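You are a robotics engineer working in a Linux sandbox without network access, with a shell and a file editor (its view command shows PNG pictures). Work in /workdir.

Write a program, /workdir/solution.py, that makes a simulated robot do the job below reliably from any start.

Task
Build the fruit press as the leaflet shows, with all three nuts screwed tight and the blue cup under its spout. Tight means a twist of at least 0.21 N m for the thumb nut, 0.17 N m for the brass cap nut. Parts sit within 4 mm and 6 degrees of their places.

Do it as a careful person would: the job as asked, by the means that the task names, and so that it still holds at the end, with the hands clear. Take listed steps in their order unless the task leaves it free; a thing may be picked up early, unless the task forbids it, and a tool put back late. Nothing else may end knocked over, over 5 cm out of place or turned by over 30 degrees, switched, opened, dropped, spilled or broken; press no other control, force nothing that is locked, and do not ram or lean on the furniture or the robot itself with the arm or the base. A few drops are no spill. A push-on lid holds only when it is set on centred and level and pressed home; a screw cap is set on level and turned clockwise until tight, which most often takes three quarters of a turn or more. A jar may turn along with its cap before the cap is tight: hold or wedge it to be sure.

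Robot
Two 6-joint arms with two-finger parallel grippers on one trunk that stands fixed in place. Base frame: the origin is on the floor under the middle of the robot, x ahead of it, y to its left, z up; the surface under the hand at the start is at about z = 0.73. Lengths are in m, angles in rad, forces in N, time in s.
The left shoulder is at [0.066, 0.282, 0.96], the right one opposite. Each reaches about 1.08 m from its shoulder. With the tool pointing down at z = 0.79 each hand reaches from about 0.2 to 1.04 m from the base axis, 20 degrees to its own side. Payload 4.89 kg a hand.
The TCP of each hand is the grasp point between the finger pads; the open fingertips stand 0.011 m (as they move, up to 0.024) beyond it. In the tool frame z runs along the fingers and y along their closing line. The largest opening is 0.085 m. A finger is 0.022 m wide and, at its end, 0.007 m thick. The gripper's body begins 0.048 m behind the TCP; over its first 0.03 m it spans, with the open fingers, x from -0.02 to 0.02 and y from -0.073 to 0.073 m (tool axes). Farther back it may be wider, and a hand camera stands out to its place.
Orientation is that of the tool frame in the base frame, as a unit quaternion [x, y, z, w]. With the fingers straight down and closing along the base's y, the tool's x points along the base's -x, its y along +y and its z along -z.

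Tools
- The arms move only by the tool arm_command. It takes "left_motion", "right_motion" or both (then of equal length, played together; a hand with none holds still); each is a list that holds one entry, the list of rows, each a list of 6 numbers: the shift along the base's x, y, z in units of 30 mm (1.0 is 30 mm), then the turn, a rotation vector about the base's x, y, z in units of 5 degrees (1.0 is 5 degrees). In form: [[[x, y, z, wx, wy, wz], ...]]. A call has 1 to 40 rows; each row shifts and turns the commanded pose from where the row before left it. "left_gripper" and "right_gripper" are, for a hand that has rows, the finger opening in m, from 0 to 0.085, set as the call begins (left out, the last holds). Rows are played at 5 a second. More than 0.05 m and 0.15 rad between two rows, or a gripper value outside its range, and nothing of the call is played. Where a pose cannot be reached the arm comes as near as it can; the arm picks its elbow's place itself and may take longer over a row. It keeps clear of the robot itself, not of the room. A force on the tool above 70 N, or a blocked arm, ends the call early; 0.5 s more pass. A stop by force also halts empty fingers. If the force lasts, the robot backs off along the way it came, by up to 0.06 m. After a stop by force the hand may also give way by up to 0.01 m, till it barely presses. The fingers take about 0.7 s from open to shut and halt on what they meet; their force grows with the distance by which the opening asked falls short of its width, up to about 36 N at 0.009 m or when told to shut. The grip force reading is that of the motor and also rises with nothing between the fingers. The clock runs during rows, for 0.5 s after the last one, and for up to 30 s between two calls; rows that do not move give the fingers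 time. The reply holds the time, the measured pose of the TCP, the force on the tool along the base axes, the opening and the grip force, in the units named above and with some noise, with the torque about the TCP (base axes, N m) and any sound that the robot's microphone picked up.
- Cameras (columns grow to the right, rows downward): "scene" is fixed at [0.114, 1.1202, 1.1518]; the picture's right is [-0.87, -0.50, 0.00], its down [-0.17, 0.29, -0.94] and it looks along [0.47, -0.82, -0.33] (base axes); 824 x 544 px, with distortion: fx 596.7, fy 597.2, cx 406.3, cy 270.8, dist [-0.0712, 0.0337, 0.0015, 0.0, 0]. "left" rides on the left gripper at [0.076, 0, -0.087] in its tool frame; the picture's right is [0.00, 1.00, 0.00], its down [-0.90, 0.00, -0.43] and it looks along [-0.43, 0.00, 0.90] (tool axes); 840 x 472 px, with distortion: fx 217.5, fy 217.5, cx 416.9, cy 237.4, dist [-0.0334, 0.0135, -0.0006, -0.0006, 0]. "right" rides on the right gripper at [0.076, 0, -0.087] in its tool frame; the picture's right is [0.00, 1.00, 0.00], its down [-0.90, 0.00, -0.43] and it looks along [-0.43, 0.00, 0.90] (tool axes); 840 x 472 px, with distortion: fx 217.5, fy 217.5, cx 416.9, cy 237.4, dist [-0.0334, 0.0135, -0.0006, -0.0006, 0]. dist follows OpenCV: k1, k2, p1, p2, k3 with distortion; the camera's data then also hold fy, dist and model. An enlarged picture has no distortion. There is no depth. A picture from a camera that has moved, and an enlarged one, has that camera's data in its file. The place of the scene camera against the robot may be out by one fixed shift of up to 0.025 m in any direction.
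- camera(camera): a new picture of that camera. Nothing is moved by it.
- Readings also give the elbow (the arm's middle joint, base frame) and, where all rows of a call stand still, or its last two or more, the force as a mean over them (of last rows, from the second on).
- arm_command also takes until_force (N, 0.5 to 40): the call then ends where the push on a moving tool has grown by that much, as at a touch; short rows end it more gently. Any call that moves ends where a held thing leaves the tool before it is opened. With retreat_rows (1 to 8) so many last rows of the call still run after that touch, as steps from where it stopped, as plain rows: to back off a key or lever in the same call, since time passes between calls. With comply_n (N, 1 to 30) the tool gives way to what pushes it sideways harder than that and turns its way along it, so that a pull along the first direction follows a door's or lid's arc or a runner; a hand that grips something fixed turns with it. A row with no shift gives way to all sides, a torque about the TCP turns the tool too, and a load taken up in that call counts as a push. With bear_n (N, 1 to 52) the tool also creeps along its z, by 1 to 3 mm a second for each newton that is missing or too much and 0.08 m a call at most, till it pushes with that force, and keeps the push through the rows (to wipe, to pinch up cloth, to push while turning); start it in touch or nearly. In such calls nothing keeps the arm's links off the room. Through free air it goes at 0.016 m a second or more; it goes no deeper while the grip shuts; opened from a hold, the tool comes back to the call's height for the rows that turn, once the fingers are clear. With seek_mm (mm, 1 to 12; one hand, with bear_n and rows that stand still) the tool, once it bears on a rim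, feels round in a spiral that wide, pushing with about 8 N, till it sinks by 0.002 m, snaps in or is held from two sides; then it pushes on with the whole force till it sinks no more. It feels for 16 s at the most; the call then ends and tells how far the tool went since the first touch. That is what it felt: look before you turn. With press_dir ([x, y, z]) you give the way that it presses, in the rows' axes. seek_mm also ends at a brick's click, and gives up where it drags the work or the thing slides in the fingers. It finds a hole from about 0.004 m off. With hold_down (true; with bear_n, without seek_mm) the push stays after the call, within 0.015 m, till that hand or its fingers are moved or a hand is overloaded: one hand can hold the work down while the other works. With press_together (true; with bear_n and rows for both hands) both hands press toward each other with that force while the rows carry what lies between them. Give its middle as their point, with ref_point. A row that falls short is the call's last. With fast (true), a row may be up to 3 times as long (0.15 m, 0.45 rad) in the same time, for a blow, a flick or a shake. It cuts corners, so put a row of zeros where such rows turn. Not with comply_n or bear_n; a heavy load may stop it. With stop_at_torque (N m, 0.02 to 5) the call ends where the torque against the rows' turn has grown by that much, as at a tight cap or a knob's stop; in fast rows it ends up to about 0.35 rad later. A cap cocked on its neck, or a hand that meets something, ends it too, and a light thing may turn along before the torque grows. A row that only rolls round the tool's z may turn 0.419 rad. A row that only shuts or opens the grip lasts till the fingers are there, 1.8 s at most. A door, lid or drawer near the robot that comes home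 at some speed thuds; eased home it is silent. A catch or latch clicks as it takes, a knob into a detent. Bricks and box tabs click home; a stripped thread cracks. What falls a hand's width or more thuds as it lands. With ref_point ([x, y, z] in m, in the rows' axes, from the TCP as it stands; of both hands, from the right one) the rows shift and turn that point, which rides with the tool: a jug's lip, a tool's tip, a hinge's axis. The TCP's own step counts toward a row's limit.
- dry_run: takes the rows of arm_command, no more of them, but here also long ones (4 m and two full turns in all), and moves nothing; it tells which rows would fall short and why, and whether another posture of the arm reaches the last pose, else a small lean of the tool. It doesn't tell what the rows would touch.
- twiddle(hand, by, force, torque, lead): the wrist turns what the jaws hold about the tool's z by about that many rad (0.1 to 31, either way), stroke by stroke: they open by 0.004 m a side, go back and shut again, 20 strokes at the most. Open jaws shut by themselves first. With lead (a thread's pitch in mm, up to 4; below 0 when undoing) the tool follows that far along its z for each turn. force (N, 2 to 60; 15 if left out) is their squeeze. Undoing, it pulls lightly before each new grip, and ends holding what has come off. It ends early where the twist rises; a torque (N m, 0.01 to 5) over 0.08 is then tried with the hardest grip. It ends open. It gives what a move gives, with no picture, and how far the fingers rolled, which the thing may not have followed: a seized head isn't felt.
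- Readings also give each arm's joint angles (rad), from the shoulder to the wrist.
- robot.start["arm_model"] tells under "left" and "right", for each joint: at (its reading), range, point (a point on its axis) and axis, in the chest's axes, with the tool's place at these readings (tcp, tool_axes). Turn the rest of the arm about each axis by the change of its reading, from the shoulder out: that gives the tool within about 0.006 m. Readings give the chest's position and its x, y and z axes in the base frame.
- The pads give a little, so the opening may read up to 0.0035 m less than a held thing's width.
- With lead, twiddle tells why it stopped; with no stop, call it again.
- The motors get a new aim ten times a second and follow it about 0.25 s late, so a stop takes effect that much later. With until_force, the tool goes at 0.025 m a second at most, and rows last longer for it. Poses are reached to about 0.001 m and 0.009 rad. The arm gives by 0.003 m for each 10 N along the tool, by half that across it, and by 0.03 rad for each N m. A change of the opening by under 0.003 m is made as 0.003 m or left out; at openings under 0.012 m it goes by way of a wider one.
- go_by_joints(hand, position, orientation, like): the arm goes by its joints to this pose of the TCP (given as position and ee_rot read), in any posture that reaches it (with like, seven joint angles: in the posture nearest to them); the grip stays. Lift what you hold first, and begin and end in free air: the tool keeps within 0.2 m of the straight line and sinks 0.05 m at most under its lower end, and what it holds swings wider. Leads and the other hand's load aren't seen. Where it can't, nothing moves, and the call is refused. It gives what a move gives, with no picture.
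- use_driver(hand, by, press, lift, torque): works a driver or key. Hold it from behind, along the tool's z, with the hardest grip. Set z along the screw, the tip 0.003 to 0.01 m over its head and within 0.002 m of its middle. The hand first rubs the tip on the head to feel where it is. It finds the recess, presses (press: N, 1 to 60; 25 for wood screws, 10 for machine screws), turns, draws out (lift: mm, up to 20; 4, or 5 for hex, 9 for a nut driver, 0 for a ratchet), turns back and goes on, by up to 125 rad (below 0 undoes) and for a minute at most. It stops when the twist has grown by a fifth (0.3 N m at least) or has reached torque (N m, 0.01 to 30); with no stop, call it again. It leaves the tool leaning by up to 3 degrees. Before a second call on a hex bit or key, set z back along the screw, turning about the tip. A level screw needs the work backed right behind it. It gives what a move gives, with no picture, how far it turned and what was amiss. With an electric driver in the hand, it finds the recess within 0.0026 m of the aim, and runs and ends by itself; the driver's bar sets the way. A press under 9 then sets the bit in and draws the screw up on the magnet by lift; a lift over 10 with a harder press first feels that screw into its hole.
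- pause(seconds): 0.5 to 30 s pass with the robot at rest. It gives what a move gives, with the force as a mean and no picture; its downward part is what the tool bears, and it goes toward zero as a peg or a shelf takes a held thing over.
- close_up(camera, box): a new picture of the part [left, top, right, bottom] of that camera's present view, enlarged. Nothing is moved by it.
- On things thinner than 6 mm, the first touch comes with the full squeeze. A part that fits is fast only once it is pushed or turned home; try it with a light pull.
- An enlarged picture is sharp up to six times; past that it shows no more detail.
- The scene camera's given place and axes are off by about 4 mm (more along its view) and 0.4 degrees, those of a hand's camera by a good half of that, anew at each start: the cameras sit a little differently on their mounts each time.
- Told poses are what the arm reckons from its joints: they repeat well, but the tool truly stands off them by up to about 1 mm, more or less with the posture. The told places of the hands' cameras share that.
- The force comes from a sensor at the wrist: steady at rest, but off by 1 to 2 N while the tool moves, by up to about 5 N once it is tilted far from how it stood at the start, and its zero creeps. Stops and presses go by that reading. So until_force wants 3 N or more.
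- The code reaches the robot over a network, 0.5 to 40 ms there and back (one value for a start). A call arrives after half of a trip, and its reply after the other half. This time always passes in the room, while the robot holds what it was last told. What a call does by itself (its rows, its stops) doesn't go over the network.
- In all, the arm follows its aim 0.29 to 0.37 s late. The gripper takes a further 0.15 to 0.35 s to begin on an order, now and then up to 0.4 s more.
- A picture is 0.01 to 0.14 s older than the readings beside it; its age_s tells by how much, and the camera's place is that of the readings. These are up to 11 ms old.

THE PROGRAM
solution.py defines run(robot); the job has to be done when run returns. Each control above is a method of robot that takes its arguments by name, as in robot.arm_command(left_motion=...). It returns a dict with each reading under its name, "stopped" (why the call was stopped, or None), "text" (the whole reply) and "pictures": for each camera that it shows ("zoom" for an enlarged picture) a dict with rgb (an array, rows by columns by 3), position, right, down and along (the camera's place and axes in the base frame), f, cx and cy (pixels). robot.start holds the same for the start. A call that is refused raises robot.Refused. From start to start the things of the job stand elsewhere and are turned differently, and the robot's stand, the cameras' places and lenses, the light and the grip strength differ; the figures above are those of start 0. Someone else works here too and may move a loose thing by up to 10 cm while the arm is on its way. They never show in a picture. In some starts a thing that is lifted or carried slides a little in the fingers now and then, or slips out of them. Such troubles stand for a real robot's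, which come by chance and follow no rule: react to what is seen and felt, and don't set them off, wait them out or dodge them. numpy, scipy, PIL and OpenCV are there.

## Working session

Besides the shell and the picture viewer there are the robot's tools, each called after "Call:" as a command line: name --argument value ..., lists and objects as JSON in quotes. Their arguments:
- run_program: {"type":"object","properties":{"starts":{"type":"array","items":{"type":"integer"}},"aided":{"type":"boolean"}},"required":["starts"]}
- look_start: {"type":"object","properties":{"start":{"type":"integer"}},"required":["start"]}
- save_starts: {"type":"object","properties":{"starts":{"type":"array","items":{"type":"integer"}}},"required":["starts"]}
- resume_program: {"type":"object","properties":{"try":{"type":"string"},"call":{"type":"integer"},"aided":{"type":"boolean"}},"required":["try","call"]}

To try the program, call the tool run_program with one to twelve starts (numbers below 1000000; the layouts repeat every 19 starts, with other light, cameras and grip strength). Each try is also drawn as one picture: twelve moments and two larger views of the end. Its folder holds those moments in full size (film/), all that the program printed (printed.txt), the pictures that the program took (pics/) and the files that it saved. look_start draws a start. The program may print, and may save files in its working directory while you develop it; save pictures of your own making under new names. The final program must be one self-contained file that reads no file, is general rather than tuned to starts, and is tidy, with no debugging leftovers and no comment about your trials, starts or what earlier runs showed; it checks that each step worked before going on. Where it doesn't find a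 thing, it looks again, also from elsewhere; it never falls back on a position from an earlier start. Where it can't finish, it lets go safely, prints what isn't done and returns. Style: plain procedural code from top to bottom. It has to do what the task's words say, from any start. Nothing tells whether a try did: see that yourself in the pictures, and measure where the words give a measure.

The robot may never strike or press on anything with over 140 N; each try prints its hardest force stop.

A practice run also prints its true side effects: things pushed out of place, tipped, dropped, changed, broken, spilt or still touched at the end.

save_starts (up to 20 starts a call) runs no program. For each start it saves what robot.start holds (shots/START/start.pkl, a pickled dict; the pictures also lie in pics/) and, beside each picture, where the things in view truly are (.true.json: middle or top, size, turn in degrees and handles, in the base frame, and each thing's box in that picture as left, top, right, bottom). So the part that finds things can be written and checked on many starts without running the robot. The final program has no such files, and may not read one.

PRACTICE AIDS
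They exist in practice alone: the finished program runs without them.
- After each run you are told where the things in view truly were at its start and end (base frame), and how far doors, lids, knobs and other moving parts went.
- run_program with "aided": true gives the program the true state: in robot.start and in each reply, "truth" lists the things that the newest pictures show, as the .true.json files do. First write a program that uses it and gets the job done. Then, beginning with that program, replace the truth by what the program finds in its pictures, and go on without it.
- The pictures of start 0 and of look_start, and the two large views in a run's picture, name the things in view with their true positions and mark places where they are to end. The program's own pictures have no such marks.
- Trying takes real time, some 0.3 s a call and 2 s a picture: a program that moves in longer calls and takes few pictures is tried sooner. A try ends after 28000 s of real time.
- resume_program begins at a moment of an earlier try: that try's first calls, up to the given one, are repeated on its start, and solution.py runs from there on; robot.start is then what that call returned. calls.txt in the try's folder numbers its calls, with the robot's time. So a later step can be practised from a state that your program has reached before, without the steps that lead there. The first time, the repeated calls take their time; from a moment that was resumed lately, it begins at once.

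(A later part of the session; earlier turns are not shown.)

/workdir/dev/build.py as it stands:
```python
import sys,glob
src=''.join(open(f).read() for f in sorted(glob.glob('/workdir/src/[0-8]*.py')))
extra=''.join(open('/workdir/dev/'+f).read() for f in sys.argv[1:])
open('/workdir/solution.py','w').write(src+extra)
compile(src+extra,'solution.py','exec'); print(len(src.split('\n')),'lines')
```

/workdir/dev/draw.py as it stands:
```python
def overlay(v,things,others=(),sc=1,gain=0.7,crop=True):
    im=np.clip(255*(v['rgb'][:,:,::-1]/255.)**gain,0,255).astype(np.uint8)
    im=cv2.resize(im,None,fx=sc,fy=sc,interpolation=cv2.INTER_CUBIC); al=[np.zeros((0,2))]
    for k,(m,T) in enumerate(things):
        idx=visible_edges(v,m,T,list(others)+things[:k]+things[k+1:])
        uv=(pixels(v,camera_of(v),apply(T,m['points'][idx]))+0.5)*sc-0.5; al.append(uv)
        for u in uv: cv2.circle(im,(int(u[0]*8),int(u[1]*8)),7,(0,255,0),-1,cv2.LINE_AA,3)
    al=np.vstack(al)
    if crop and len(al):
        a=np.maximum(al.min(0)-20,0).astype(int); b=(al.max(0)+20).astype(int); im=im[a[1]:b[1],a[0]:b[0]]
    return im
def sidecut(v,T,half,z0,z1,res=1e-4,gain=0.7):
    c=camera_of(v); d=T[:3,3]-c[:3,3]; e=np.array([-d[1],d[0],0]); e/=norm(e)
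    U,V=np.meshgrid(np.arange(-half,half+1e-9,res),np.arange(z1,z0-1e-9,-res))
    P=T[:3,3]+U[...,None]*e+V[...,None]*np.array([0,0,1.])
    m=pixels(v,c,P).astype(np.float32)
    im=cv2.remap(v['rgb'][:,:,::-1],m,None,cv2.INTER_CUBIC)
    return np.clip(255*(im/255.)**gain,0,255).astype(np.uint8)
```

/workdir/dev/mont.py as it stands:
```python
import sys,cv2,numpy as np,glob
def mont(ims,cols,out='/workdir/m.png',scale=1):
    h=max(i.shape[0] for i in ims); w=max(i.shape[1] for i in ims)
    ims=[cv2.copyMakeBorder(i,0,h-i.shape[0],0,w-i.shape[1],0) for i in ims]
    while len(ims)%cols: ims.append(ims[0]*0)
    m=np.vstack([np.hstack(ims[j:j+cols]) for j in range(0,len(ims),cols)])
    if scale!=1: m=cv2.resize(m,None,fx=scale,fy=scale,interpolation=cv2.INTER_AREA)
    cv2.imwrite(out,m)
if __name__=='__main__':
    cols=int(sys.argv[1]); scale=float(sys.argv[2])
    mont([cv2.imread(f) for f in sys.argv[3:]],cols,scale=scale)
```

```bash
cd /workdir; grep -h "measured floor\|levelled\|support floor" -A0 runs/06[0-6]*/log.txt 2>/dev/null | grep -A1 "measured floor" | head -5; for d in runs/05[5-9]* runs/06[0-6]*; do [ -f $d/log.txt ] && echo $d $(grep "measured floor\|support floor" $d/log.txt | python -c "
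import sys,re
out=[]
for l in sys.stdin:
    m=re.findall(r'\] *([0-9.]+)',l)
    out.append(('m' if 'measured' in l else 's')+(m[0] if m else '?'))
print(' '.join(out))"); done | cut -c1-220
```

```text
  measured floor [-0.3 0.1 -0.3 | 0.1 -0.2 -0.4] 0.5 z 4.69
  levelled [-0.4 0.1 -0.3 | 0.0 0.0 -0.3] 0.5
--
  measured floor [0.0 -0.4 0.3 | -0.2 0.1 -0.3] 0.51 z 74.28
  levelled [0.0 -0.4 0.3 | 0.0 0.0 -0.3] 0.51
runs/055_start82
runs/056_start91 s0.6 s0.62
runs/057_start82
runs/058_start82
runs/061_start63
runs/062_start63
runs/063_start63
runs/064_start63
runs/065_start115 m0.5 m0.51 s0.53 s0.5 s0.55 s0.56 s0.61 s0.63 s0.61 s0.65 s0.65 s0.64
runs/065_start116 m0.49 m0.46 s0.45 s0.48 s0.42 s0.45 s0.47 s0.48 s0.49 s0.51 s0.54 s0.57
runs/065_start117 m0.49 m0.49 s0.49 s0.47 s0.5 s0.56 s0.53 s0.5 s0.49 s0.56 s0.53 s0.49
runs/065_start118 m0.45 m0.42 s0.42 s0.51 s0.47 s0.49 s0.53 s0.56 s0.53 s0.56 s0.54 s0.55
runs/065_start119 m0.49 m0.48 s0.47 s0.53 s0.51 s0.55 s0.56 s0.6 s0.57 s0.58 s0.61 s0.61
runs/065_start120 m0.41 m0.43 s0.4 s0.45 s0.47 s0.48 s0.56 s0.54 s0.55 s0.52 s0.58 s0.6
runs/065_start121 m0.45 m0.46 s0.45 s0.44 s0.43 s0.53 s0.43 s0.5 s0.45 s0.52 s0.54 s0.55
runs/065_start122 m0.48 m0.44 s0.48 s0.46 s0.55 s0.54 s0.59 s0.52 s0.5 s0.53 s0.59 s0.56
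runs/065_start123 m0.49 m0.5 s0.52 s0.55 s0.53 s0.58 s0.51 s0.6 s0.54 s0.65 s0.58 s0.63
runs/065_start124 m0.44 m0.39 s0.45 s0.44 s0.46 s0.48 s0.51 s0.53 s0.56 s0.56 s0.57 s0.59
runs/065_start125 m0.52 m0.45 s0.47 s0.52 s0.46 s0.52 s0.51 s0.52 s0.56 s0.56 s0.58 s0.6
runs/065_start126 m0.53 m0.46 s0.49 s0.52 s0.52 s0.54 s0.57 s0.59 s0.55 s0.56 s0.6 s0.57
runs/066_start125
```

```bash
cd /workdir; echo '{"first":0,"last":2,"from":"","limit":900}' > dev/cfg.json; python dev/build.py hooks.py x_steps.py; ls runs/067_start134/film; python -c "
from PIL import Image
print(Image.open('runs/067_start134/film.png').size)
import glob
for f in sorted(glob.glob('runs/067_start134/film/*'))[-4:]: print(f, Image.open(f).size if f.endswith(('png','jpg')) else '')"
```

```text
2052 lines
00_0s.png
01_40s.png
02_124s.png
03_175s.png
04_289s.png
05_399s.png
06_614s.png
07_857s.png
08_1077s.png
09_1272s.png
10_1596s.png
11_1837s.png
(1280, 1000)
runs/067_start134/film/08_1077s.png (640, 400)
runs/067_start134/film/09_1272s.png (640, 400)
runs/067_start134/film/10_1596s.png (640, 400)
runs/067_start134/film/11_1837s.png (640, 400)
```

Call:
run_program --starts '[127]'

```text
start 127: the program ran to its end; ended at 368 s after 191 calls; force stops 0; side effects: none; picture: runs/068_start127/film.png
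truly, at the start (base frame, m): fruit press stand middle [0.523, 0.27, 0.846], turned -170.0 degrees; tasting cup middle [0.404, 0.473, 0.762], turned -89.0 degrees; juice pan middle [0.597, 0.66, 0.746], turned -89.0 degrees; basket floor middle [0.427, 0.676, 0.745], turned -89.0 degrees; wooden stave middle [0.419, 0.0, 0.779], turned -90.0 degrees; wooden stave middle [0.419, -0.056, 0.779], turned -90.0 degrees; wooden stave middle [0.419, -0.112, 0.779], turned -90.0 degrees; wooden stave middle [0.419, -0.168, 0.779], turned -90.0 degrees; wooden stave middle [0.419, -0.224, 0.779], turned -90.0 degrees; wooden stave middle [0.489, 0.001, 0.779], turned -90.0 degrees; wooden stave middle [0.489, -0.055, 0.779], turned -90.0 degrees; wooden stave middle [0.489, -0.111, 0.779], turned -90.0 degrees; wooden stave middle [0.489, -0.167, 0.779], turned -90.0 degrees; wooden stave middle [0.489, -0.223, 0.779], turned -90.0 degrees; basket hoop middle [0.503, 0.502, 0.745], turned -89.0 degrees; press plunger middle [0.65, 0.509, 0.78], turned -95.0 degrees
truly, at the end (base frame, m): fruit press stand middle [0.523, 0.27, 0.846], turned -170.0 degrees; tasting cup middle [0.502, 0.393, 0.757], turned -19.0 degrees; juice pan middle [0.52, 0.29, 0.811], turned -171.0 degrees; basket floor middle [0.524, 0.269, 0.814], turned 80.0 degrees; wooden stave middle [0.419, 0.0, 0.779], turned -90.0 degrees; wooden stave middle [0.419, -0.056, 0.779], turned -90.0 degrees; wooden stave middle [0.419, -0.112, 0.779], turned -90.0 degrees; wooden stave middle [0.419, -0.168, 0.779], turned -90.0 degrees; wooden stave middle [0.419, -0.224, 0.779], turned -90.0 degrees; wooden stave middle [0.489, 0.001, 0.779], turned -90.0 degrees; wooden stave middle [0.489, -0.055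, 0.779], turned -90.0 degrees; wooden stave middle [0.489, -0.111, 0.779], turned -90.0 degrees; wooden stave middle [0.489, -0.167, 0.779], turned -90.0 degrees; wooden stave middle [0.489, -0.223, 0.779], turned -90.0 degrees; basket hoop middle [0.503, 0.502, 0.745], turned -89.0 degrees; press plunger middle [0.65, 0.509, 0.78], turned -95.0 degrees
Setback: the floor is not in the fingers any more.
Setback: the floor is not where it should be.
```

```bash
cd /workdir; cp dev/solution_clean_v8.py solution.py; grep -v "^    #" runs/068_start127/log.txt | cut -c1-200; ls runs/068_start127 runs/068_start127/ov | tr '\n' ' '
```

```text
stand [0.5215, 0.2691, 0.7292] -170.53
cup [0.4029, 0.4718, 0.7342] 0.0
floor [0.4264, 0.6748, 0.7342] 18.77
hoop [0.5027, 0.5006, 0.7342] 0.0
pan [0.6183, 0.6581, 0.7342] -87.67
plunger [0.649, 0.508, 0.7342] 0.0
leaflet [0.736, 0.5691, 0.7292] 0.0
crossbar [0.6826, -0.1121, 0.7342] 90.09
handwheel [0.5862, 0.0168, 0.7342] 9.1
cap nut [0.5833, -0.1633, 0.7342] 0.0
thumb nut 0 [0.6895, 0.0577, 0.7342] 0.0
thumb nut 1 [0.5324, -0.2234, 0.7342] 0.0
tray 0 [0.5318, 0.5887, 0.7292] 90.95
tray 1 [0.5441, -0.1122, 0.7292] 90.1
table 729.19 [0.9 -0.8 -3.0 | -0.1 0.1 0.3] [-0.8 -0.7 -2.0 | -0.0 0.2 -0.2]
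STEP 0 after call 45 real 103
== cup left call 45 rolls -0.02 1.49
  measured cup [0.1 0.1 0.3 | -0.2 0.1 -0.0] 0.82 z 5.26
  levelled [0.3 0.3 0.2 | 0.0 0.0 0.0] 0.82
  at grip [-0.3 -0.1 -0.1 | 0.1 -0.1 -0.3]
  hold [-0.3 -0.4 -0.5 | -0.2 -0.0 -0.0] 0.75 0.75 0.75
  down [0.4 -0.0 -0.4 | 0.2 0.1 -0.1]
  measured cup [-0.1 -0.3 -0.1 | -0.1 0.2 0.0] 0.86 z -0.07
  levelled [0.2 -0.1 -0.1 | 0.0 0.0 0.0] 0.85
  misfit cup 0.06
STEP 1 after call 64 real 125
== pan left call 64 rolls 1.61 0.93
  measured pan [-0.3 0.8 0.1 | 0.0 0.2 -1.4] 0.54 z 5.07
  levelled [-0.3 0.7 0.2 | 0.0 0.0 -1.4] 0.53
  at grip [-0.3 0.2 0.2 | -0.4 0.1 -0.3]
  hold [0.3 -1.5 -3.0 | -1.4 -1.9 0.6] 0.37 0.4 0.63
  support stand [-0.3 -0.0 0.0 | 0.0 0.0 -0.2] 0.56
  down [-0.1 -0.2 4.3 | -0.1 0.0 -0.3]
  measured pan [0.7 -0.2 0.4 | 0.0 0.1 -0.4] 0.64 z 70.38
  levelled [0.7 -0.2 0.4 | 0.0 0.0 -0.4] 0.64
  misfit pan 0.22
STEP 2 after call 85 real 157
== floor left call 85 rolls -0.24 -0.07
  measured floor [0.4 0.5 0.7 | -0.0 0.6 -0.1] 0.37 z 5.68
  levelled [0.6 0.5 0.3 | 0.0 0.0 0.1] 0.37
  at grip [-0.0 0.4 -0.2 | 0.2 -0.1 -0.3]
SETBACK the floor is not in the fingers any more call 95
  identified floor 0.50 t12 0.21 t7
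  found again floor [448.66 580.59 746.77] 12.48
== floor left call 108 rolls 2.76 -0.07
  measured floor [0.5 0.2 0.1 | 0.2 0.1 -0.0] 0.56 z 17.73
  at grip [-0.2 -0.1 -0.2 | -0.0 -0.1 -0.1]
  hold [-0.9 0.1 1.3 | -1.1 0.4 -0.1] 0.44 0.43 0.43
  support pan [0.1 0.1 0.0 | 0.0 0.0 -0.1] 0.59
  down [0.9 -0.5 1.1 | 0.1 -0.2 0.1]
  measured floor [0.6 -0.9 0.9 | 0.3 0.1 -0.3] 0.35 z 74.93
  levelled [0.7 -1.0 0.7 | 0.0 0.0 -0.1] 0.35
SETBACK the floor is not where it should be call 129
  identified floor 0.45 t1 0.19 t1
  found again floor [522.87 267.91 804.22] 0.74
== floor left call 142 rolls -0.07 -0.07
  measured floor [0.2 0.8 1.8 | 0.8 -0.6 0.1] 0.35 z 76.84
  at grip [-0.4 -0.1 -0.5 | -0.3 -0.0 -0.2]
  hold [-0.4 0.9 -0.9 | 0.7 0.2 0.6] 0.35 0.4 0.43
  support pan [-0.1 -0.5 0.0 | 0.0 0.0 0.0] 0.59
  down [0.1 -0.2 3.7 | -0.5 -0.3 0.0]
  hold [0.2 -0.0 -0.3 | 0.3 -0.1 -0.1] 0.4 0.43 0.42
  support pan [0.1 -0.2 0.0 | 0.0 0.0 -0.1] 0.57
  down [0.3 0.2 3.5 | -0.1 -0.6 0.1]
  hold [-0.0 0.1 -0.3 | 0.2 -0.1 0.0] 0.4 0.43 0.42
  support pan [-0.0 -0.0 0.0 | 0.0 0.0 0.0] 0.57
  down [0.3 -0.0 3.6 | -0.5 -0.3 0.0]
  hold [-0.1 0.0 -0.0 | 0.0 -0.2 0.0] 0.39 0.43 0.43
  support pan [-0.3 0.1 0.0 | 0.0 0.0 0.1] 0.59
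  down [0.1 0.4 3.7 | -0.4 -0.2 -0.1]
  hold [-0.2 -0.6 0.3 | -1.3 0.7 -0.4] 0.41 0.43 0.43
  support pan [0.1 0.1 0.0 | 0.0 0.0 -0.2] 0.59
  down [0.4 0.8 2.4 | -0.3 -0.2 -0.3]
  measured floor [0.7 -0.3 0.8 | 0.3 0.1 -0.6] 0.36 z 74.8
  levelled [0.8 -0.5 0.4 | 0.0 0.0 -0.4] 0.36
  misfit floor 0.25
STEP 3 after call 191 real 374
runs/068_start127: calls.txt film film.png id0102.pkl id0108.pkl id0136.pkl id0142.pkl log.txt ov pics printed.txt solution.py state00.pkl state01.pkl state02.pkl state03.pkl stateC.pkl stateS129.pkl stateS95.pkl  runs/068_start127/ov: 0045_room_0.jpg 0050_mcup_0.jpg 0050_mcup_1.jpg 0056_holdcup_0.jpg 0064_mcup_0.jpg 0064_mcup_1.jpg 0069_mpan_0.jpg 0069_mpan_1.jpg 0075_holdpan_0.jpg 0077_setpan_0.jpg 0077_setpan_1.jpg 0085_mpan_0.jpg 0085_mpan_1.jpg 0090_mfloor_0.jpg 0090_mfloor_1.jpg 0102_widefloor_0.jpg 0102_widefloor_1.jpg 0102_widefloor_2.jpg 0108_closefloor_0.jpg 0108_closefloor_1.jpg 0108_closefloor_2.jpg 0113_mfloor_0.jpg 0113_mfloor_1.jpg 0119_holdfloor_0.jpg 0121_setfloor_0.jpg 0121_setfloor_1.jpg 0129_mfloor_0.jpg 0129_mfloor_1.jpg 0136_widefloor_0.jpg 0136_widefloor_1.jpg 0136_widefloor_2.jpg 0142_closefloor_0.jpg 0142_closefloor_1.jpg 0142_closefloor_2.jpg 0147_mfloor_0.jpg 0147_mfloor_1.jpg 0153_holdfloor_0.jpg 0155_setfloor_0.jpg 0155_setfloor_1.jpg 0160_holdfloor_0.jpg 0162_setfloor_0.jpg 0162_setfloor_1.jpg 0167_holdfloor_0.jpg 0169_setfloor_0.jpg 0169_setfloor_1.jpg 0174_holdfloor_0.jpg 0176_setfloor_0.jpg 0176_setfloor_1.jpg 0181_holdfloor_0.jpg 0183_setfloor_0.jpg 0183_setfloor_1.jpg 0191_mfloor_0.jpg 0191_mfloor_1.jpg 
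```

```bash
cd /workdir; python -c "
from PIL import Image
W=Image.new('RGB',(1920,1600))
for i,s in enumerate(range(129,135)):
    im=Image.open(f'runs/067_start{s}/film.png').crop((0,600,1280,1000))
    W.paste(im.crop((0,0,640,400)),((i%3)*640,(i//3)*800))
    W.paste(im.crop((640,0,1280,400)),((i%3)*640,(i//3)*800+400))
W.save('m.png')"
```

```text
(no output)
```

View /workdir/m.png

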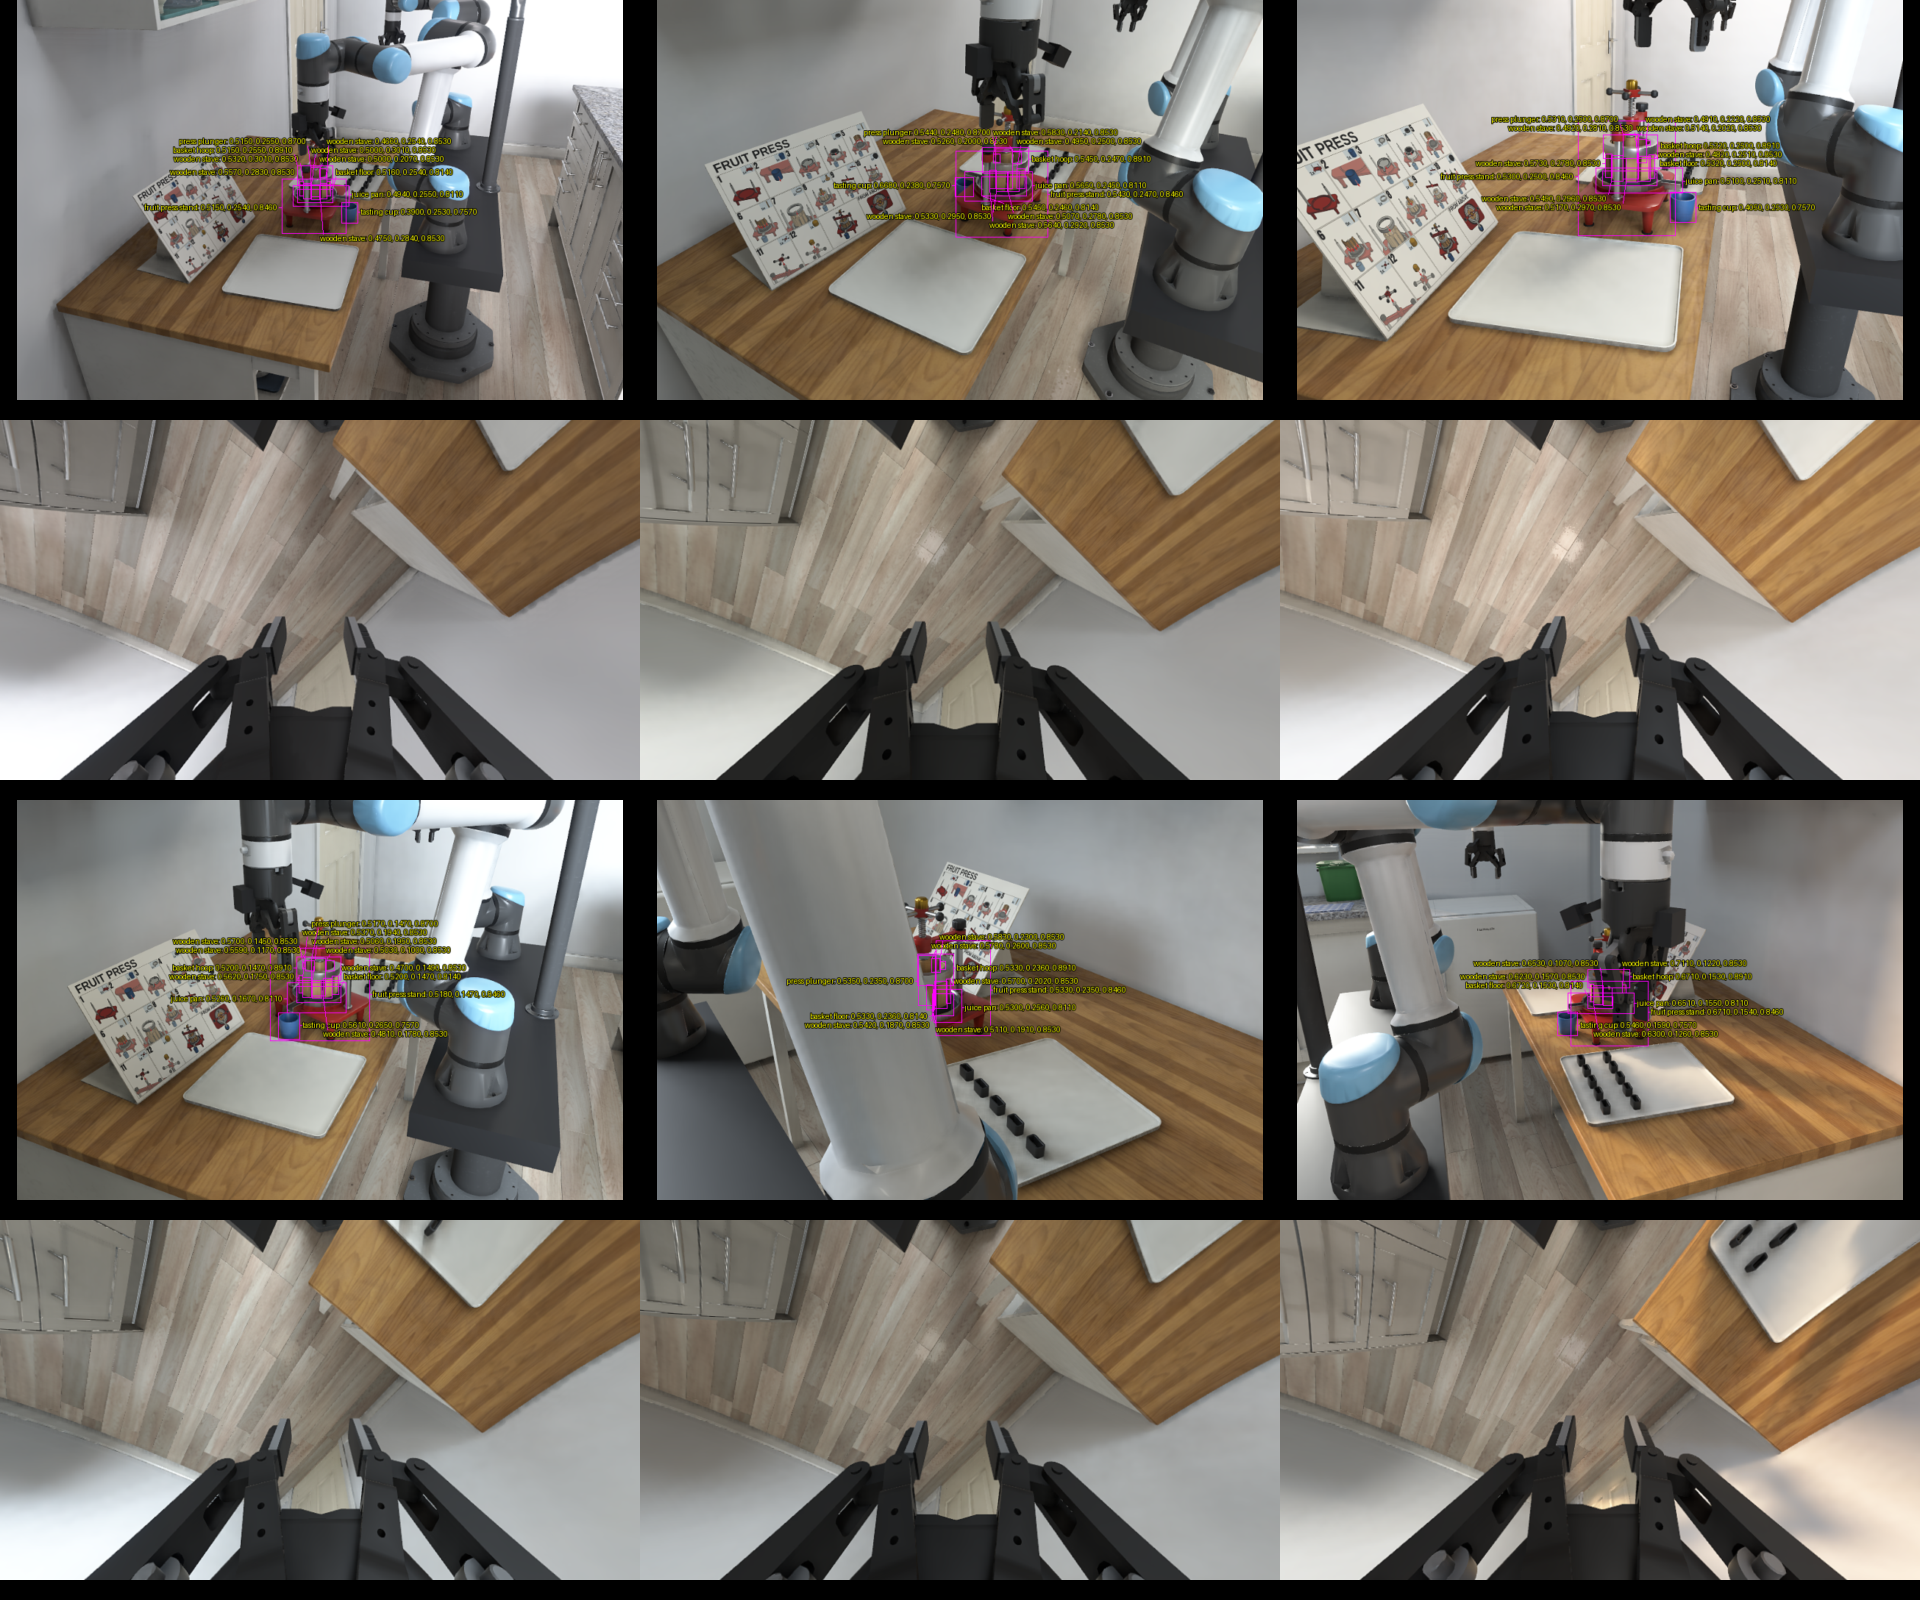

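```bash
cd /workdir; cat src/60_run.py; grep -n "def withdraw" -A22 src/45_motion.py; grep -n "def look_at" -B32 -A14 src/45_motion.py
```

```text
# ---------------------------------------------------------------- the leaflet's steps

def leaflet_steps():
    """(kind, what it sits on, its place there, its equal turns, the height in mm over which it is guided)"""
    slots = (90, 54, 126, 18, 162, 198, 342, 234, 306, 270)
    return [("cup", "stand", at(y=-CUP_OUT, degrees=90), 2, 0),
            ("pan", "stand", at(z=PLATE_TOP), 1, 10.5),
            ("floor", "pan", at(z=PAN_FLOOR), 1, 9),
            *[("stave", "floor", at(degrees=a - 90) @ at(y=SLOT_RADIUS, z=SLOT_FLOOR), 2, 17) for a in slots],
            ("hoop", "stand", at(z=PLATE_TOP + PAN_FLOOR + HOOP_SEAT), 10, 17),
            ("plunger", "stand", at(z=PLATE_TOP + PAN_FLOOR + FLOOR_TOP), 24, 76),
            ("crossbar", "stand", at(z=POST_TOP), 2, 32),
            *[("thumb nut", "crossbar", at(x=x, z=20.3), 24, 12) for x in (-POST_X, POST_X)],
            ("handwheel", "crossbar", at(z=72.5), 4, 28),
            ("cap nut", "crossbar", at(z=88), 24, 11)]


def choose(names, goals, entry):
    """The easiest way to bring one of these parts to a goal: (hand, part, pose, grip, the goal's index) or None."""
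    ways = []
    for hand in HANDS:
        for name in names:
            way = plan(hand, name, WORLD[name], goals, entry)
            if way:
                ways.append((way[0] - SIDE[hand] * STATE["leftward"], hand, name, *way[1:]))
                break
    return min(ways, key=lambda way: way[0])[1:] if ways else None


def prepare(kind, goals, entry):
    """Chooses the part to take next, as choose does, after standing it up or handing it over if it needs that."""
    for _ in range(4):
        names = sorted((name for name in WORLD if kind_of(name) == kind and name not in BUILT), key=lambda name: (
            not raised(WORLD[name]), fallen(name), norm(WORLD[name][:3, 3] - BASE["left"])))
        choice = not fallen(names[0]) and choose([name for name in names if not fallen(name)], goals, entry)
        if choice:
            return choice
        name = next((name for name in names if kind in ACROSS and tilt_of(WORLD[name]) > 0.15), names[0])
        givers = [hand for hand in HANDS if plan(hand, name, WORLD[name], equal_poses(name, WORLD[name]), 0.02)]
        if givers and not (kind in ACROSS and tilt_of(WORLD[name]) > 0.15):
            hand_over(name, givers, goals, entry)
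        else:
            set_upright(name)
    raise Setback(f"the {kind} is still out of reach")


def check_hoop():
    """Looks how the hoop sits on the staves, and sets it right. It is never lifted off: a stave might follow."""
    goal = places_of("hoop")[0]
    hand = hand_near(goal[:2, 3])
    look_over(hand, goal[:2, 3], 0.07, 0.27)
    settle(hand, "hoop", goal)
    BUILT["hoop"] = "stand"


def install(kind, support, place, count, entry):
    """Brings one part of this kind to its place."""
    places = [place @ turn for turn in turns(count)]
    goals = [WORLD[support] @ place for place in places]
    if kind == "hoop" and misfit(kind, WORLD[kind], goals[0]) < NEARLY:
        return check_hoop()
    hand, name, source, grip, k = prepare(kind, goals, entry / 1000)
    note("==", name, hand, "call", _N[0], "rolls", posture(hand, source @ grip)[1], posture(hand, goals[k] @ grip)[1])
    pick(hand, name, source, grip)
    rise(hand, 0.03, 0.008)
    set_on(hand, support, places[k], entry / 1000)
    if kind not in THREADS:
        let_go(hand)
    (screw if kind in THREADS else settle)(hand, name, WORLD[support] @ places[k])
    WORLD[name] = WORLD[name] @ inv(turns(count)[k])
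    BUILT[name] = support


def slot_is_empty(view, slot):
    """Whether the view shows neither wood nor its glare where the stave should stand."""
    wood = np.maximum(coloured(view["rgb"] * BALANCE[view["hand"]], "wood"), view["rgb"][..., 0] > 235)
    points = list(product((-0.006, 0, 0.006), [0], np.linspace(0.025, 0.06, 6)))
    note("  slot", at_points(view, wood, apply(slot, points)).mean())
    return at_points(view, wood, apply(slot, points)).mean() < 0.3


def leans_in(view, slot):
    """Whether the view shows the stave's top sticking out from under the hoop."""
    poses = [slot @ at(y=y) @ twist((0, 0, 0, lean, 0, 0))
             for y in (-0.7, 0, 0.7, 1.4) for lean in np.arange(0.044, 0.12, 0.008)]
    note("  leans", max(score([view], PARTS["stave"], T, [(PARTS["hoop"], WORLD["hoop"])]) for T in poses))
    return max(score([view], PARTS["stave"], T, [(PARTS["hoop"], WORLD["hoop"])]) for T in poses) > FOUND


def push_out(hand, slot):
    """Stands a leaning stave up from inside the basket, with the side of the shut fingers."""
    start = min((slot @ at(0, -30, 78 + 1000 * fingertip(0), turn) @ DOWN for turn in (90, -90)),
                key=lambda T: abs(posture(hand, T)[1]))
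    travel(hand, shifted(start, dz=0.03), 0)
    if not glide(hand, start, 0.004, until_force=4):
        glide(hand, shifted(start, *0.0145 * slot[:2, 1]), 0.002, until_force=4)
        glide(hand, start, 0.005)
    rise(hand, 0.03)


def check_staves():
    """Looks straight down into the basket, refills an empty slot, and clears the plunger's way once the hoop is on."""
    hand = hand_near(WORLD["floor"][:2, 3])
    view = look_over(hand, WORLD["floor"][:2, 3], 0.055, 0.17, aside=(0.031, 0), foot=0.11)
    keep("slots", [view], [(model_of("floor"), WORLD["floor"])], scenery("floor"))
    for step, slot in zip([step for step in leaflet_steps() if step[0] == "stave"], places_of("stave")):
        if slot_is_empty(view, slot):
            if "hoop" in BUILT:
                raise DeadEnd("a stave has left its slot under the hoop")
            for name in [name for name in BUILT if apart(WORLD[name], slot) < 0.012]:
                del BUILT[name]
                lose(name)
            tidy_up()
            install(*step)
        elif "hoop" in BUILT and leans_in(view, slot):
            push_out(hand, slot)


def check_cup():
    """Looks whether the cup still stands under the spout, and else brings it back in from the front."""
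    goals = [WORLD["stand"] @ at(y=-CUP_OUT, degrees=a) for a in (90, 270)]
    view = look_over("left", goals[0][:2, 3], 0.03, 0.2)
    T, quality = refit([view], model_of("cup"), goals[0], ROUGH, scenery("cup"))
    note("  cup", _mm(goals[0], T), quality)
    keep("cup", [view], [(model_of("cup"), T)], scenery("cup"))
    if quality > FOUND and apart(T, goals[0]) < 0.003:
        return
    BUILT.pop("cup", None)
    lose("cup")
    tidy_up()
    hand, _, T, grip, k = prepare("cup", goals, 0)
    pick(hand, "cup", T, grip)
    rise(hand, 0.007, 0.005)
    goal = shifted(goals[k] @ inv(HELD[hand][1]), dz=0.01)
    if apart(T, goals[k]) > 0.04:
        travel(hand, shifted(goal, *WORLD["stand"][:2, 1] * -0.045))
    glide(hand, goal, 0.005, until_force=5)
    lower(hand, goals[k], 0)
    let_go(hand)
    settle(hand, "cup", goals[k])


def persist(action, *arguments):
    """Tries an action until it works; later tries prefer other wrist rolls or the other hand, or spare less room."""
    STATE["slides"] = 0
    for k, (roll, leftward) in enumerate(zip((0, 0, 1.3, 0, -1.3, 0, 1.3, 0, -1.3), (2, 2, 2, -20, 20, 2, -20, 2, 2))):
        STATE.update(roll=roll, leftward=leftward, margin=0.0 if k % 3 == 2 else 0.002)
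        try:
            tidy_up()
            action(*arguments)
            return True
        except DeadEnd as dead_end:
            print(f"Giving up: {dead_end}.")
            break
        except Exception as setback:
            print(f"Setback: {setback}.")
            note("SETBACK", setback if isinstance(setback, Setback) else "BUG " + _tb.format_exc(), "call", _N[0])
    return False


def withdraw(hand):
    """Lets go of what is still held, where something bears it, and takes the hand away."""
    for action in (put_back, put_down_here, park):
        try:
            if hand in HELD or action is park:
                action(hand)
        except Exception as setback:
            print(f"Setback: {setback}.")


def run(robot):
    begin(robot)
    jobs = [("finding the parts", survey), ("clearing the cup's place", clear_cup_place)]
    for step in leaflet_steps():
        if step[0] in ("hoop", "plunger"):
            jobs.append(("checking the staves", check_staves))
        jobs.append((f"fitting the {step[0]}", install, *step))
        if step[0] == "plunger":
            jobs.append(("checking the hoop", check_hoop))
    jobs.append(("checking the cup", check_cup))
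    while jobs and persist(*jobs[0][1:]):
        jobs.pop(0)
    for hand in HANDS:
        withdraw(hand)
    print("Not done: " + ", ".join(job[0] for job in jobs) if jobs else "The press is built.")
110-
111-
112-def park(hand):
113-    home = pointing_down(hand, BASE[hand] + (0.34, 0.24 * SIDE[hand], 0.18))
114-    if apart(tool(hand), home) > 0.02:
115-        travel(hand, home)
116-
117-
118-def take_turn(hand):
119-    """Gets the other arm out of this one's way."""
120-    park(HANDS[hand == "left"])
121-
122-
123-def as_view(hand, picture):
124-    told = frame(picture["position"])
125-    told[:3, :3] = Rotation.from_matrix(np.c_[picture["right"], picture["down"], picture["along"]]).as_matrix()
126-    fingers = [(hand_shape(round(opening(hand) * 1000)), tool(hand))]
127-    fresh = np.ones(picture["rgb"].shape[:2], np.uint8)
128-    return dict(picture, told=told, hand=hand, blurred={}, fields={}, fingers=fingers, fresh=fresh)
129-
130-
131-def look(hand, points):
132-    """A picture by the hand's camera, enlarged round these points."""
133-    size = np.array(LENS[hand]["rgb"].shape[1::-1], float)
134-    uv = pixels(LENS[hand], tool(hand) @ CAMERA[hand] @ MOUNT[hand], points)
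135-    low, high = np.clip(uv.min(0) - 10, 0, size), np.clip(uv.max(0) + 10, 0, size)
136-    half = size * np.clip(((high - low) / size).max(), 1 / 6, 1) / 2
137-    middle = np.clip((low + high) / 2, half, size - half)
138-    box = [int(round(v)) for v in np.r_[middle - half, middle + half]]
139-    return as_view(hand, call("close_up", camera=hand, box=box)["pictures"]["zoom"])
140-
141-
142:def look_at(hand, name, T):
143-    return look(hand, corners_of(name, T))
144-
145-
146-def around(point, radius, height=0.0):
147-    return point + rod(radius, 0, height, sides=12)
148-
149-
150-def look_over(hand, spot, radius, height=0.33, yaw=0.0, aside=(0, 0), foot=0.0):
151-    """A picture of what stands on the level foot within radius of the spot, from as nearly above it as the arm gets."""
152-    take_turn(hand)
153-    heights = height_map(0.015)
154-    toward_base = (BASE[hand][:2] - spot) / norm(BASE[hand][:2] - spot)
155-    for back in np.arange(0, 0.25, 0.04):
156-        for lift in (0, 0.05, 0.1, 0.15):
```

```bash
cd /workdir; tail -32 runs/067_start134/calls.txt | tr '\n' ';'; ls runs/067_start134/pics | grep png | tail -12 | tr '\n' ' '
```

```text
631 1613.1 s arm_command;632 1614.6 s arm_command;633 1616.3 s arm_command;634 1621.5 s arm_command;635 1623.0 s arm_command;636 1630.4 s arm_command;637 1630.4 s close_up;638 1632.5 s arm_command;639 1632.5 s close_up;640 1633.8 s arm_command;641 1636.1 s arm_command;642 1637.6 s arm_command;643 1639.3 s arm_command;644 1644.0 s arm_command;645 1644.0 s close_up;646 1644.1 s close_up;647 1644.2 s close_up;648 1645.7 s arm_command;649 1646.8 s arm_command;650 1648.7 s arm_command;651 1717.6 s twiddle;652 1784.0 s twiddle;653 1820.7 s twiddle;654 1822.5 s arm_command;655 1824.2 s arm_command;656 1824.3 s close_up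;657 1826.4 s arm_command;658 1826.4 s close_up;659 1829.6 s arm_command;660 1831.5 s arm_command;661 1831.5 s close_up;662 1836.5 s arm_command;673_zoom.png 678_zoom.png 680_zoom.png 687_zoom.png 696_zoom.png 698_zoom.png 704_zoom.png 705_zoom.png 706_zoom.png 717_zoom.png 719_zoom.png 722_zoom.png 
```

```bash
cd /workdir; F=""; for s in 129 130 131 132 133 134 135 136 137 138; do L=$(ls runs/067_start$s/pics/*_zoom.png | sort -V | tail -2); F="$F $L"; done; python dev/mont.py 4 0.55 $F
```

```text
(no output)
```

View /workdir/m.png

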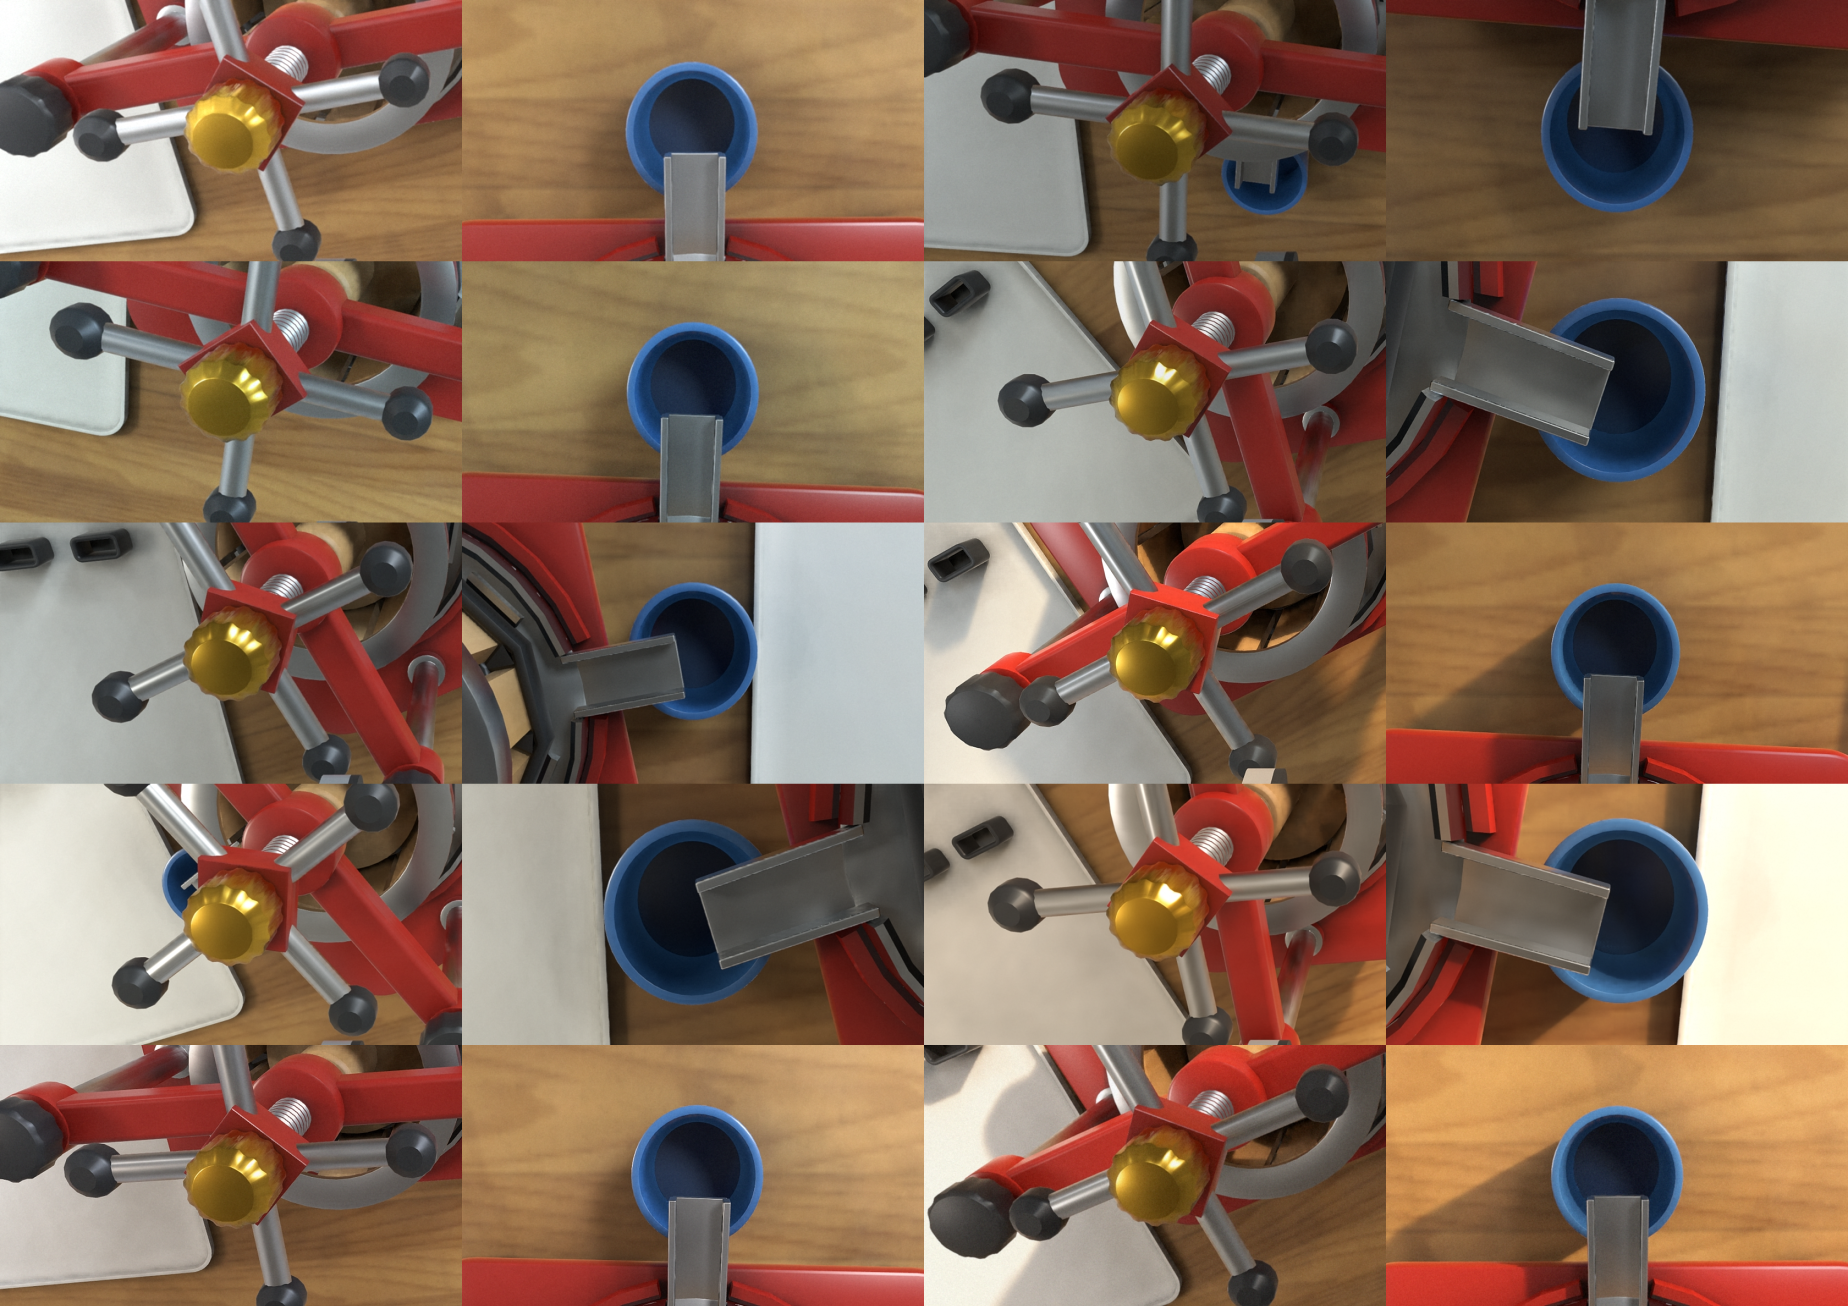

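```bash
cd /workdir; cat > dev/qstats.py <<'E'
import re,glob,collections,numpy as np
D=collections.defaultdict(list)
for f in sorted(glob.glob('runs/0[4-9]*/log.txt')):
    L=open(f).read().split('\n'); L=[l for l in L if not l.startswith('    #')]
    for i,l in enumerate(L):
        m=re.match(r'  (measured|support) ([a-z ]+?)(?: \d)? \[(.*?)\] ([0-9.]+)(?: z (\S+))?',l)
        if m:
            v=[float(x) for x in m[3].replace('|','').split()]
            if np.linalg.norm(v[:3])<3 and np.linalg.norm(v[3:5])<2.5:
                q=float(m[4])
                if i+1<len(L) and L[i+1].startswith('  levelled'): q=float(L[i+1].split()[-1])
                D[(m[1],m[2],'' if m[5] is None else 'up' if float(m[5])>40 else 'low')].append((q,f[5:-8]))
for k in sorted(D):
    a=sorted(D[k]); q=np.array([x for x,_ in a])
    print(k,len(q),'min',q[:4],'p10 %.2f med %.2f'%(np.percentile(q,10),np.median(q)),a[0][1])
E
python dev/qstats.py; grep -n "FOUND\|SURE\|LIKELY" src/*.py | cut -c1-170
```

```text
('measured', 'cap nut', 'low') 38 min [0.28 0.31 0.53 0.55] p10 0.55 med 0.59 044_start77
('measured', 'cap nut', 'up') 19 min [0.56 0.58 0.59 0.59] p10 0.59 med 0.62 065_start120
('measured', 'crossbar', 'low') 26 min [0.57 0.6  0.62 0.62] p10 0.62 med 0.68 042_start58
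('measured', 'crossbar', 'up') 24 min [0.28 0.51 0.52 0.56] p10 0.53 med 0.60 043_start30
('measured', 'cup', 'low') 74 min [0.62 0.63 0.63 0.69] p10 0.73 med 0.81 043_start30
('measured', 'floor', 'low') 42 min [0.3  0.37 0.39 0.41] p10 0.41 med 0.48 044_start59
('measured', 'floor', 'up') 36 min [0.35 0.35 0.36 0.4 ] p10 0.40 med 0.45 068_start127
('measured', 'handwheel', 'low') 35 min [0.54 0.61 0.62 0.63] p10 0.63 med 0.67 043_start22
('measured', 'handwheel', 'up') 22 min [0.66 0.66 0.67 0.67] p10 0.67 med 0.70 053_start83
('measured', 'hoop', 'low') 44 min [0.33 0.51 0.51 0.52] p10 0.53 med 0.60 042_start58
('measured', 'hoop', 'up') 75 min [0.28 0.28 0.65 0.66] p10 0.68 med 0.74 044_start71
('measured', 'pan', 'low') 37 min [0.53 0.57 0.57 0.58] p10 0.58 med 0.63 068_start127
('measured', 'pan', 'up') 35 min [0.61 0.61 0.61 0.61] p10 0.61 med 0.66 044_start63
('measured', 'plunger', 'low') 36 min [0.47 0.49 0.51 0.52] p10 0.52 med 0.56 042_start58
('measured', 'plunger', 'up') 30 min [0.44 0.54 0.55 0.55] p10 0.55 med 0.58 043_start0
('measured', 'stand', 'low') 10 min [0.68 0.69 0.69 0.69] p10 0.69 med 0.69 044_start68
('measured', 'stave', 'low') 370 min [0.12 0.16 0.16 0.16] p10 0.76 med 0.85 053_start89
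('measured', 'stave', 'up') 323 min [0.55 0.59 0.61 0.62] p10 0.68 med 0.78 065_start116
('measured', 'thumb nut', 'low') 49 min [0.42 0.44 0.44 0.44] p10 0.45 med 0.48 044_start66
('measured', 'thumb nut', 'up') 39 min [0.47 0.51 0.51 0.52] p10 0.52 med 0.55 065_start123
('support', 'crossbar', '') 86 min [0.37 0.4  0.42 0.42] p10 0.45 med 0.59 065_start126
('support', 'floor', '') 328 min [0.33 0.33 0.35 0.35] p10 0.44 med 0.52 044_start73
('support', 'pan', '') 39 min [0.57 0.57 0.59 0.59] p10 0.59 med 0.66 068_start127
('support', 'stand', '') 190 min [0.53 0.54 0.55 0.56] p10 0.60 med 0.65 044_start65
src/50_find.py:8:SURE, FOUND, LIKELY = 0.45, 0.35, 0.2
src/50_find.py:53:        if best[0] > SURE or (best[0] > LIKELY and k >= max(len(seen), 2)):
src/50_find.py:60:    if best[0] < LIKELY:
src/50_find.py:136:    rough = [T for value, T in identify(views, name, places) if value > LIKELY]
src/50_find.py:159:            if quality > SURE:
src/50_find.py:169:    best, enough = (0.0, None), SURE if kind_of(name) == "stave" else FOUND
src/50_find.py:175:        if best[0] > (SURE if k < 3 else enough):
src/50_find.py:211:    if value > SURE:
src/55_handle.py:201:    if raised(T) and quality < SURE:
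src/55_handle.py:210:    if quality < FOUND or score(views[-1:], model, found, others) < 0.8 * FOUND:
src/55_handle.py:265:    if name == "hoop" and quality < FOUND:
src/55_handle.py:309:    if quality < 0.8 * FOUND:
src/60_run.py:89:    return max(score([view], PARTS["stave"], T, [(PARTS["hoop"], WORLD["hoop"])]) for T in poses) > FOUND
src/60_run.py:128:    if quality > FOUND and apart(T, goals[0]) < 0.003:
```

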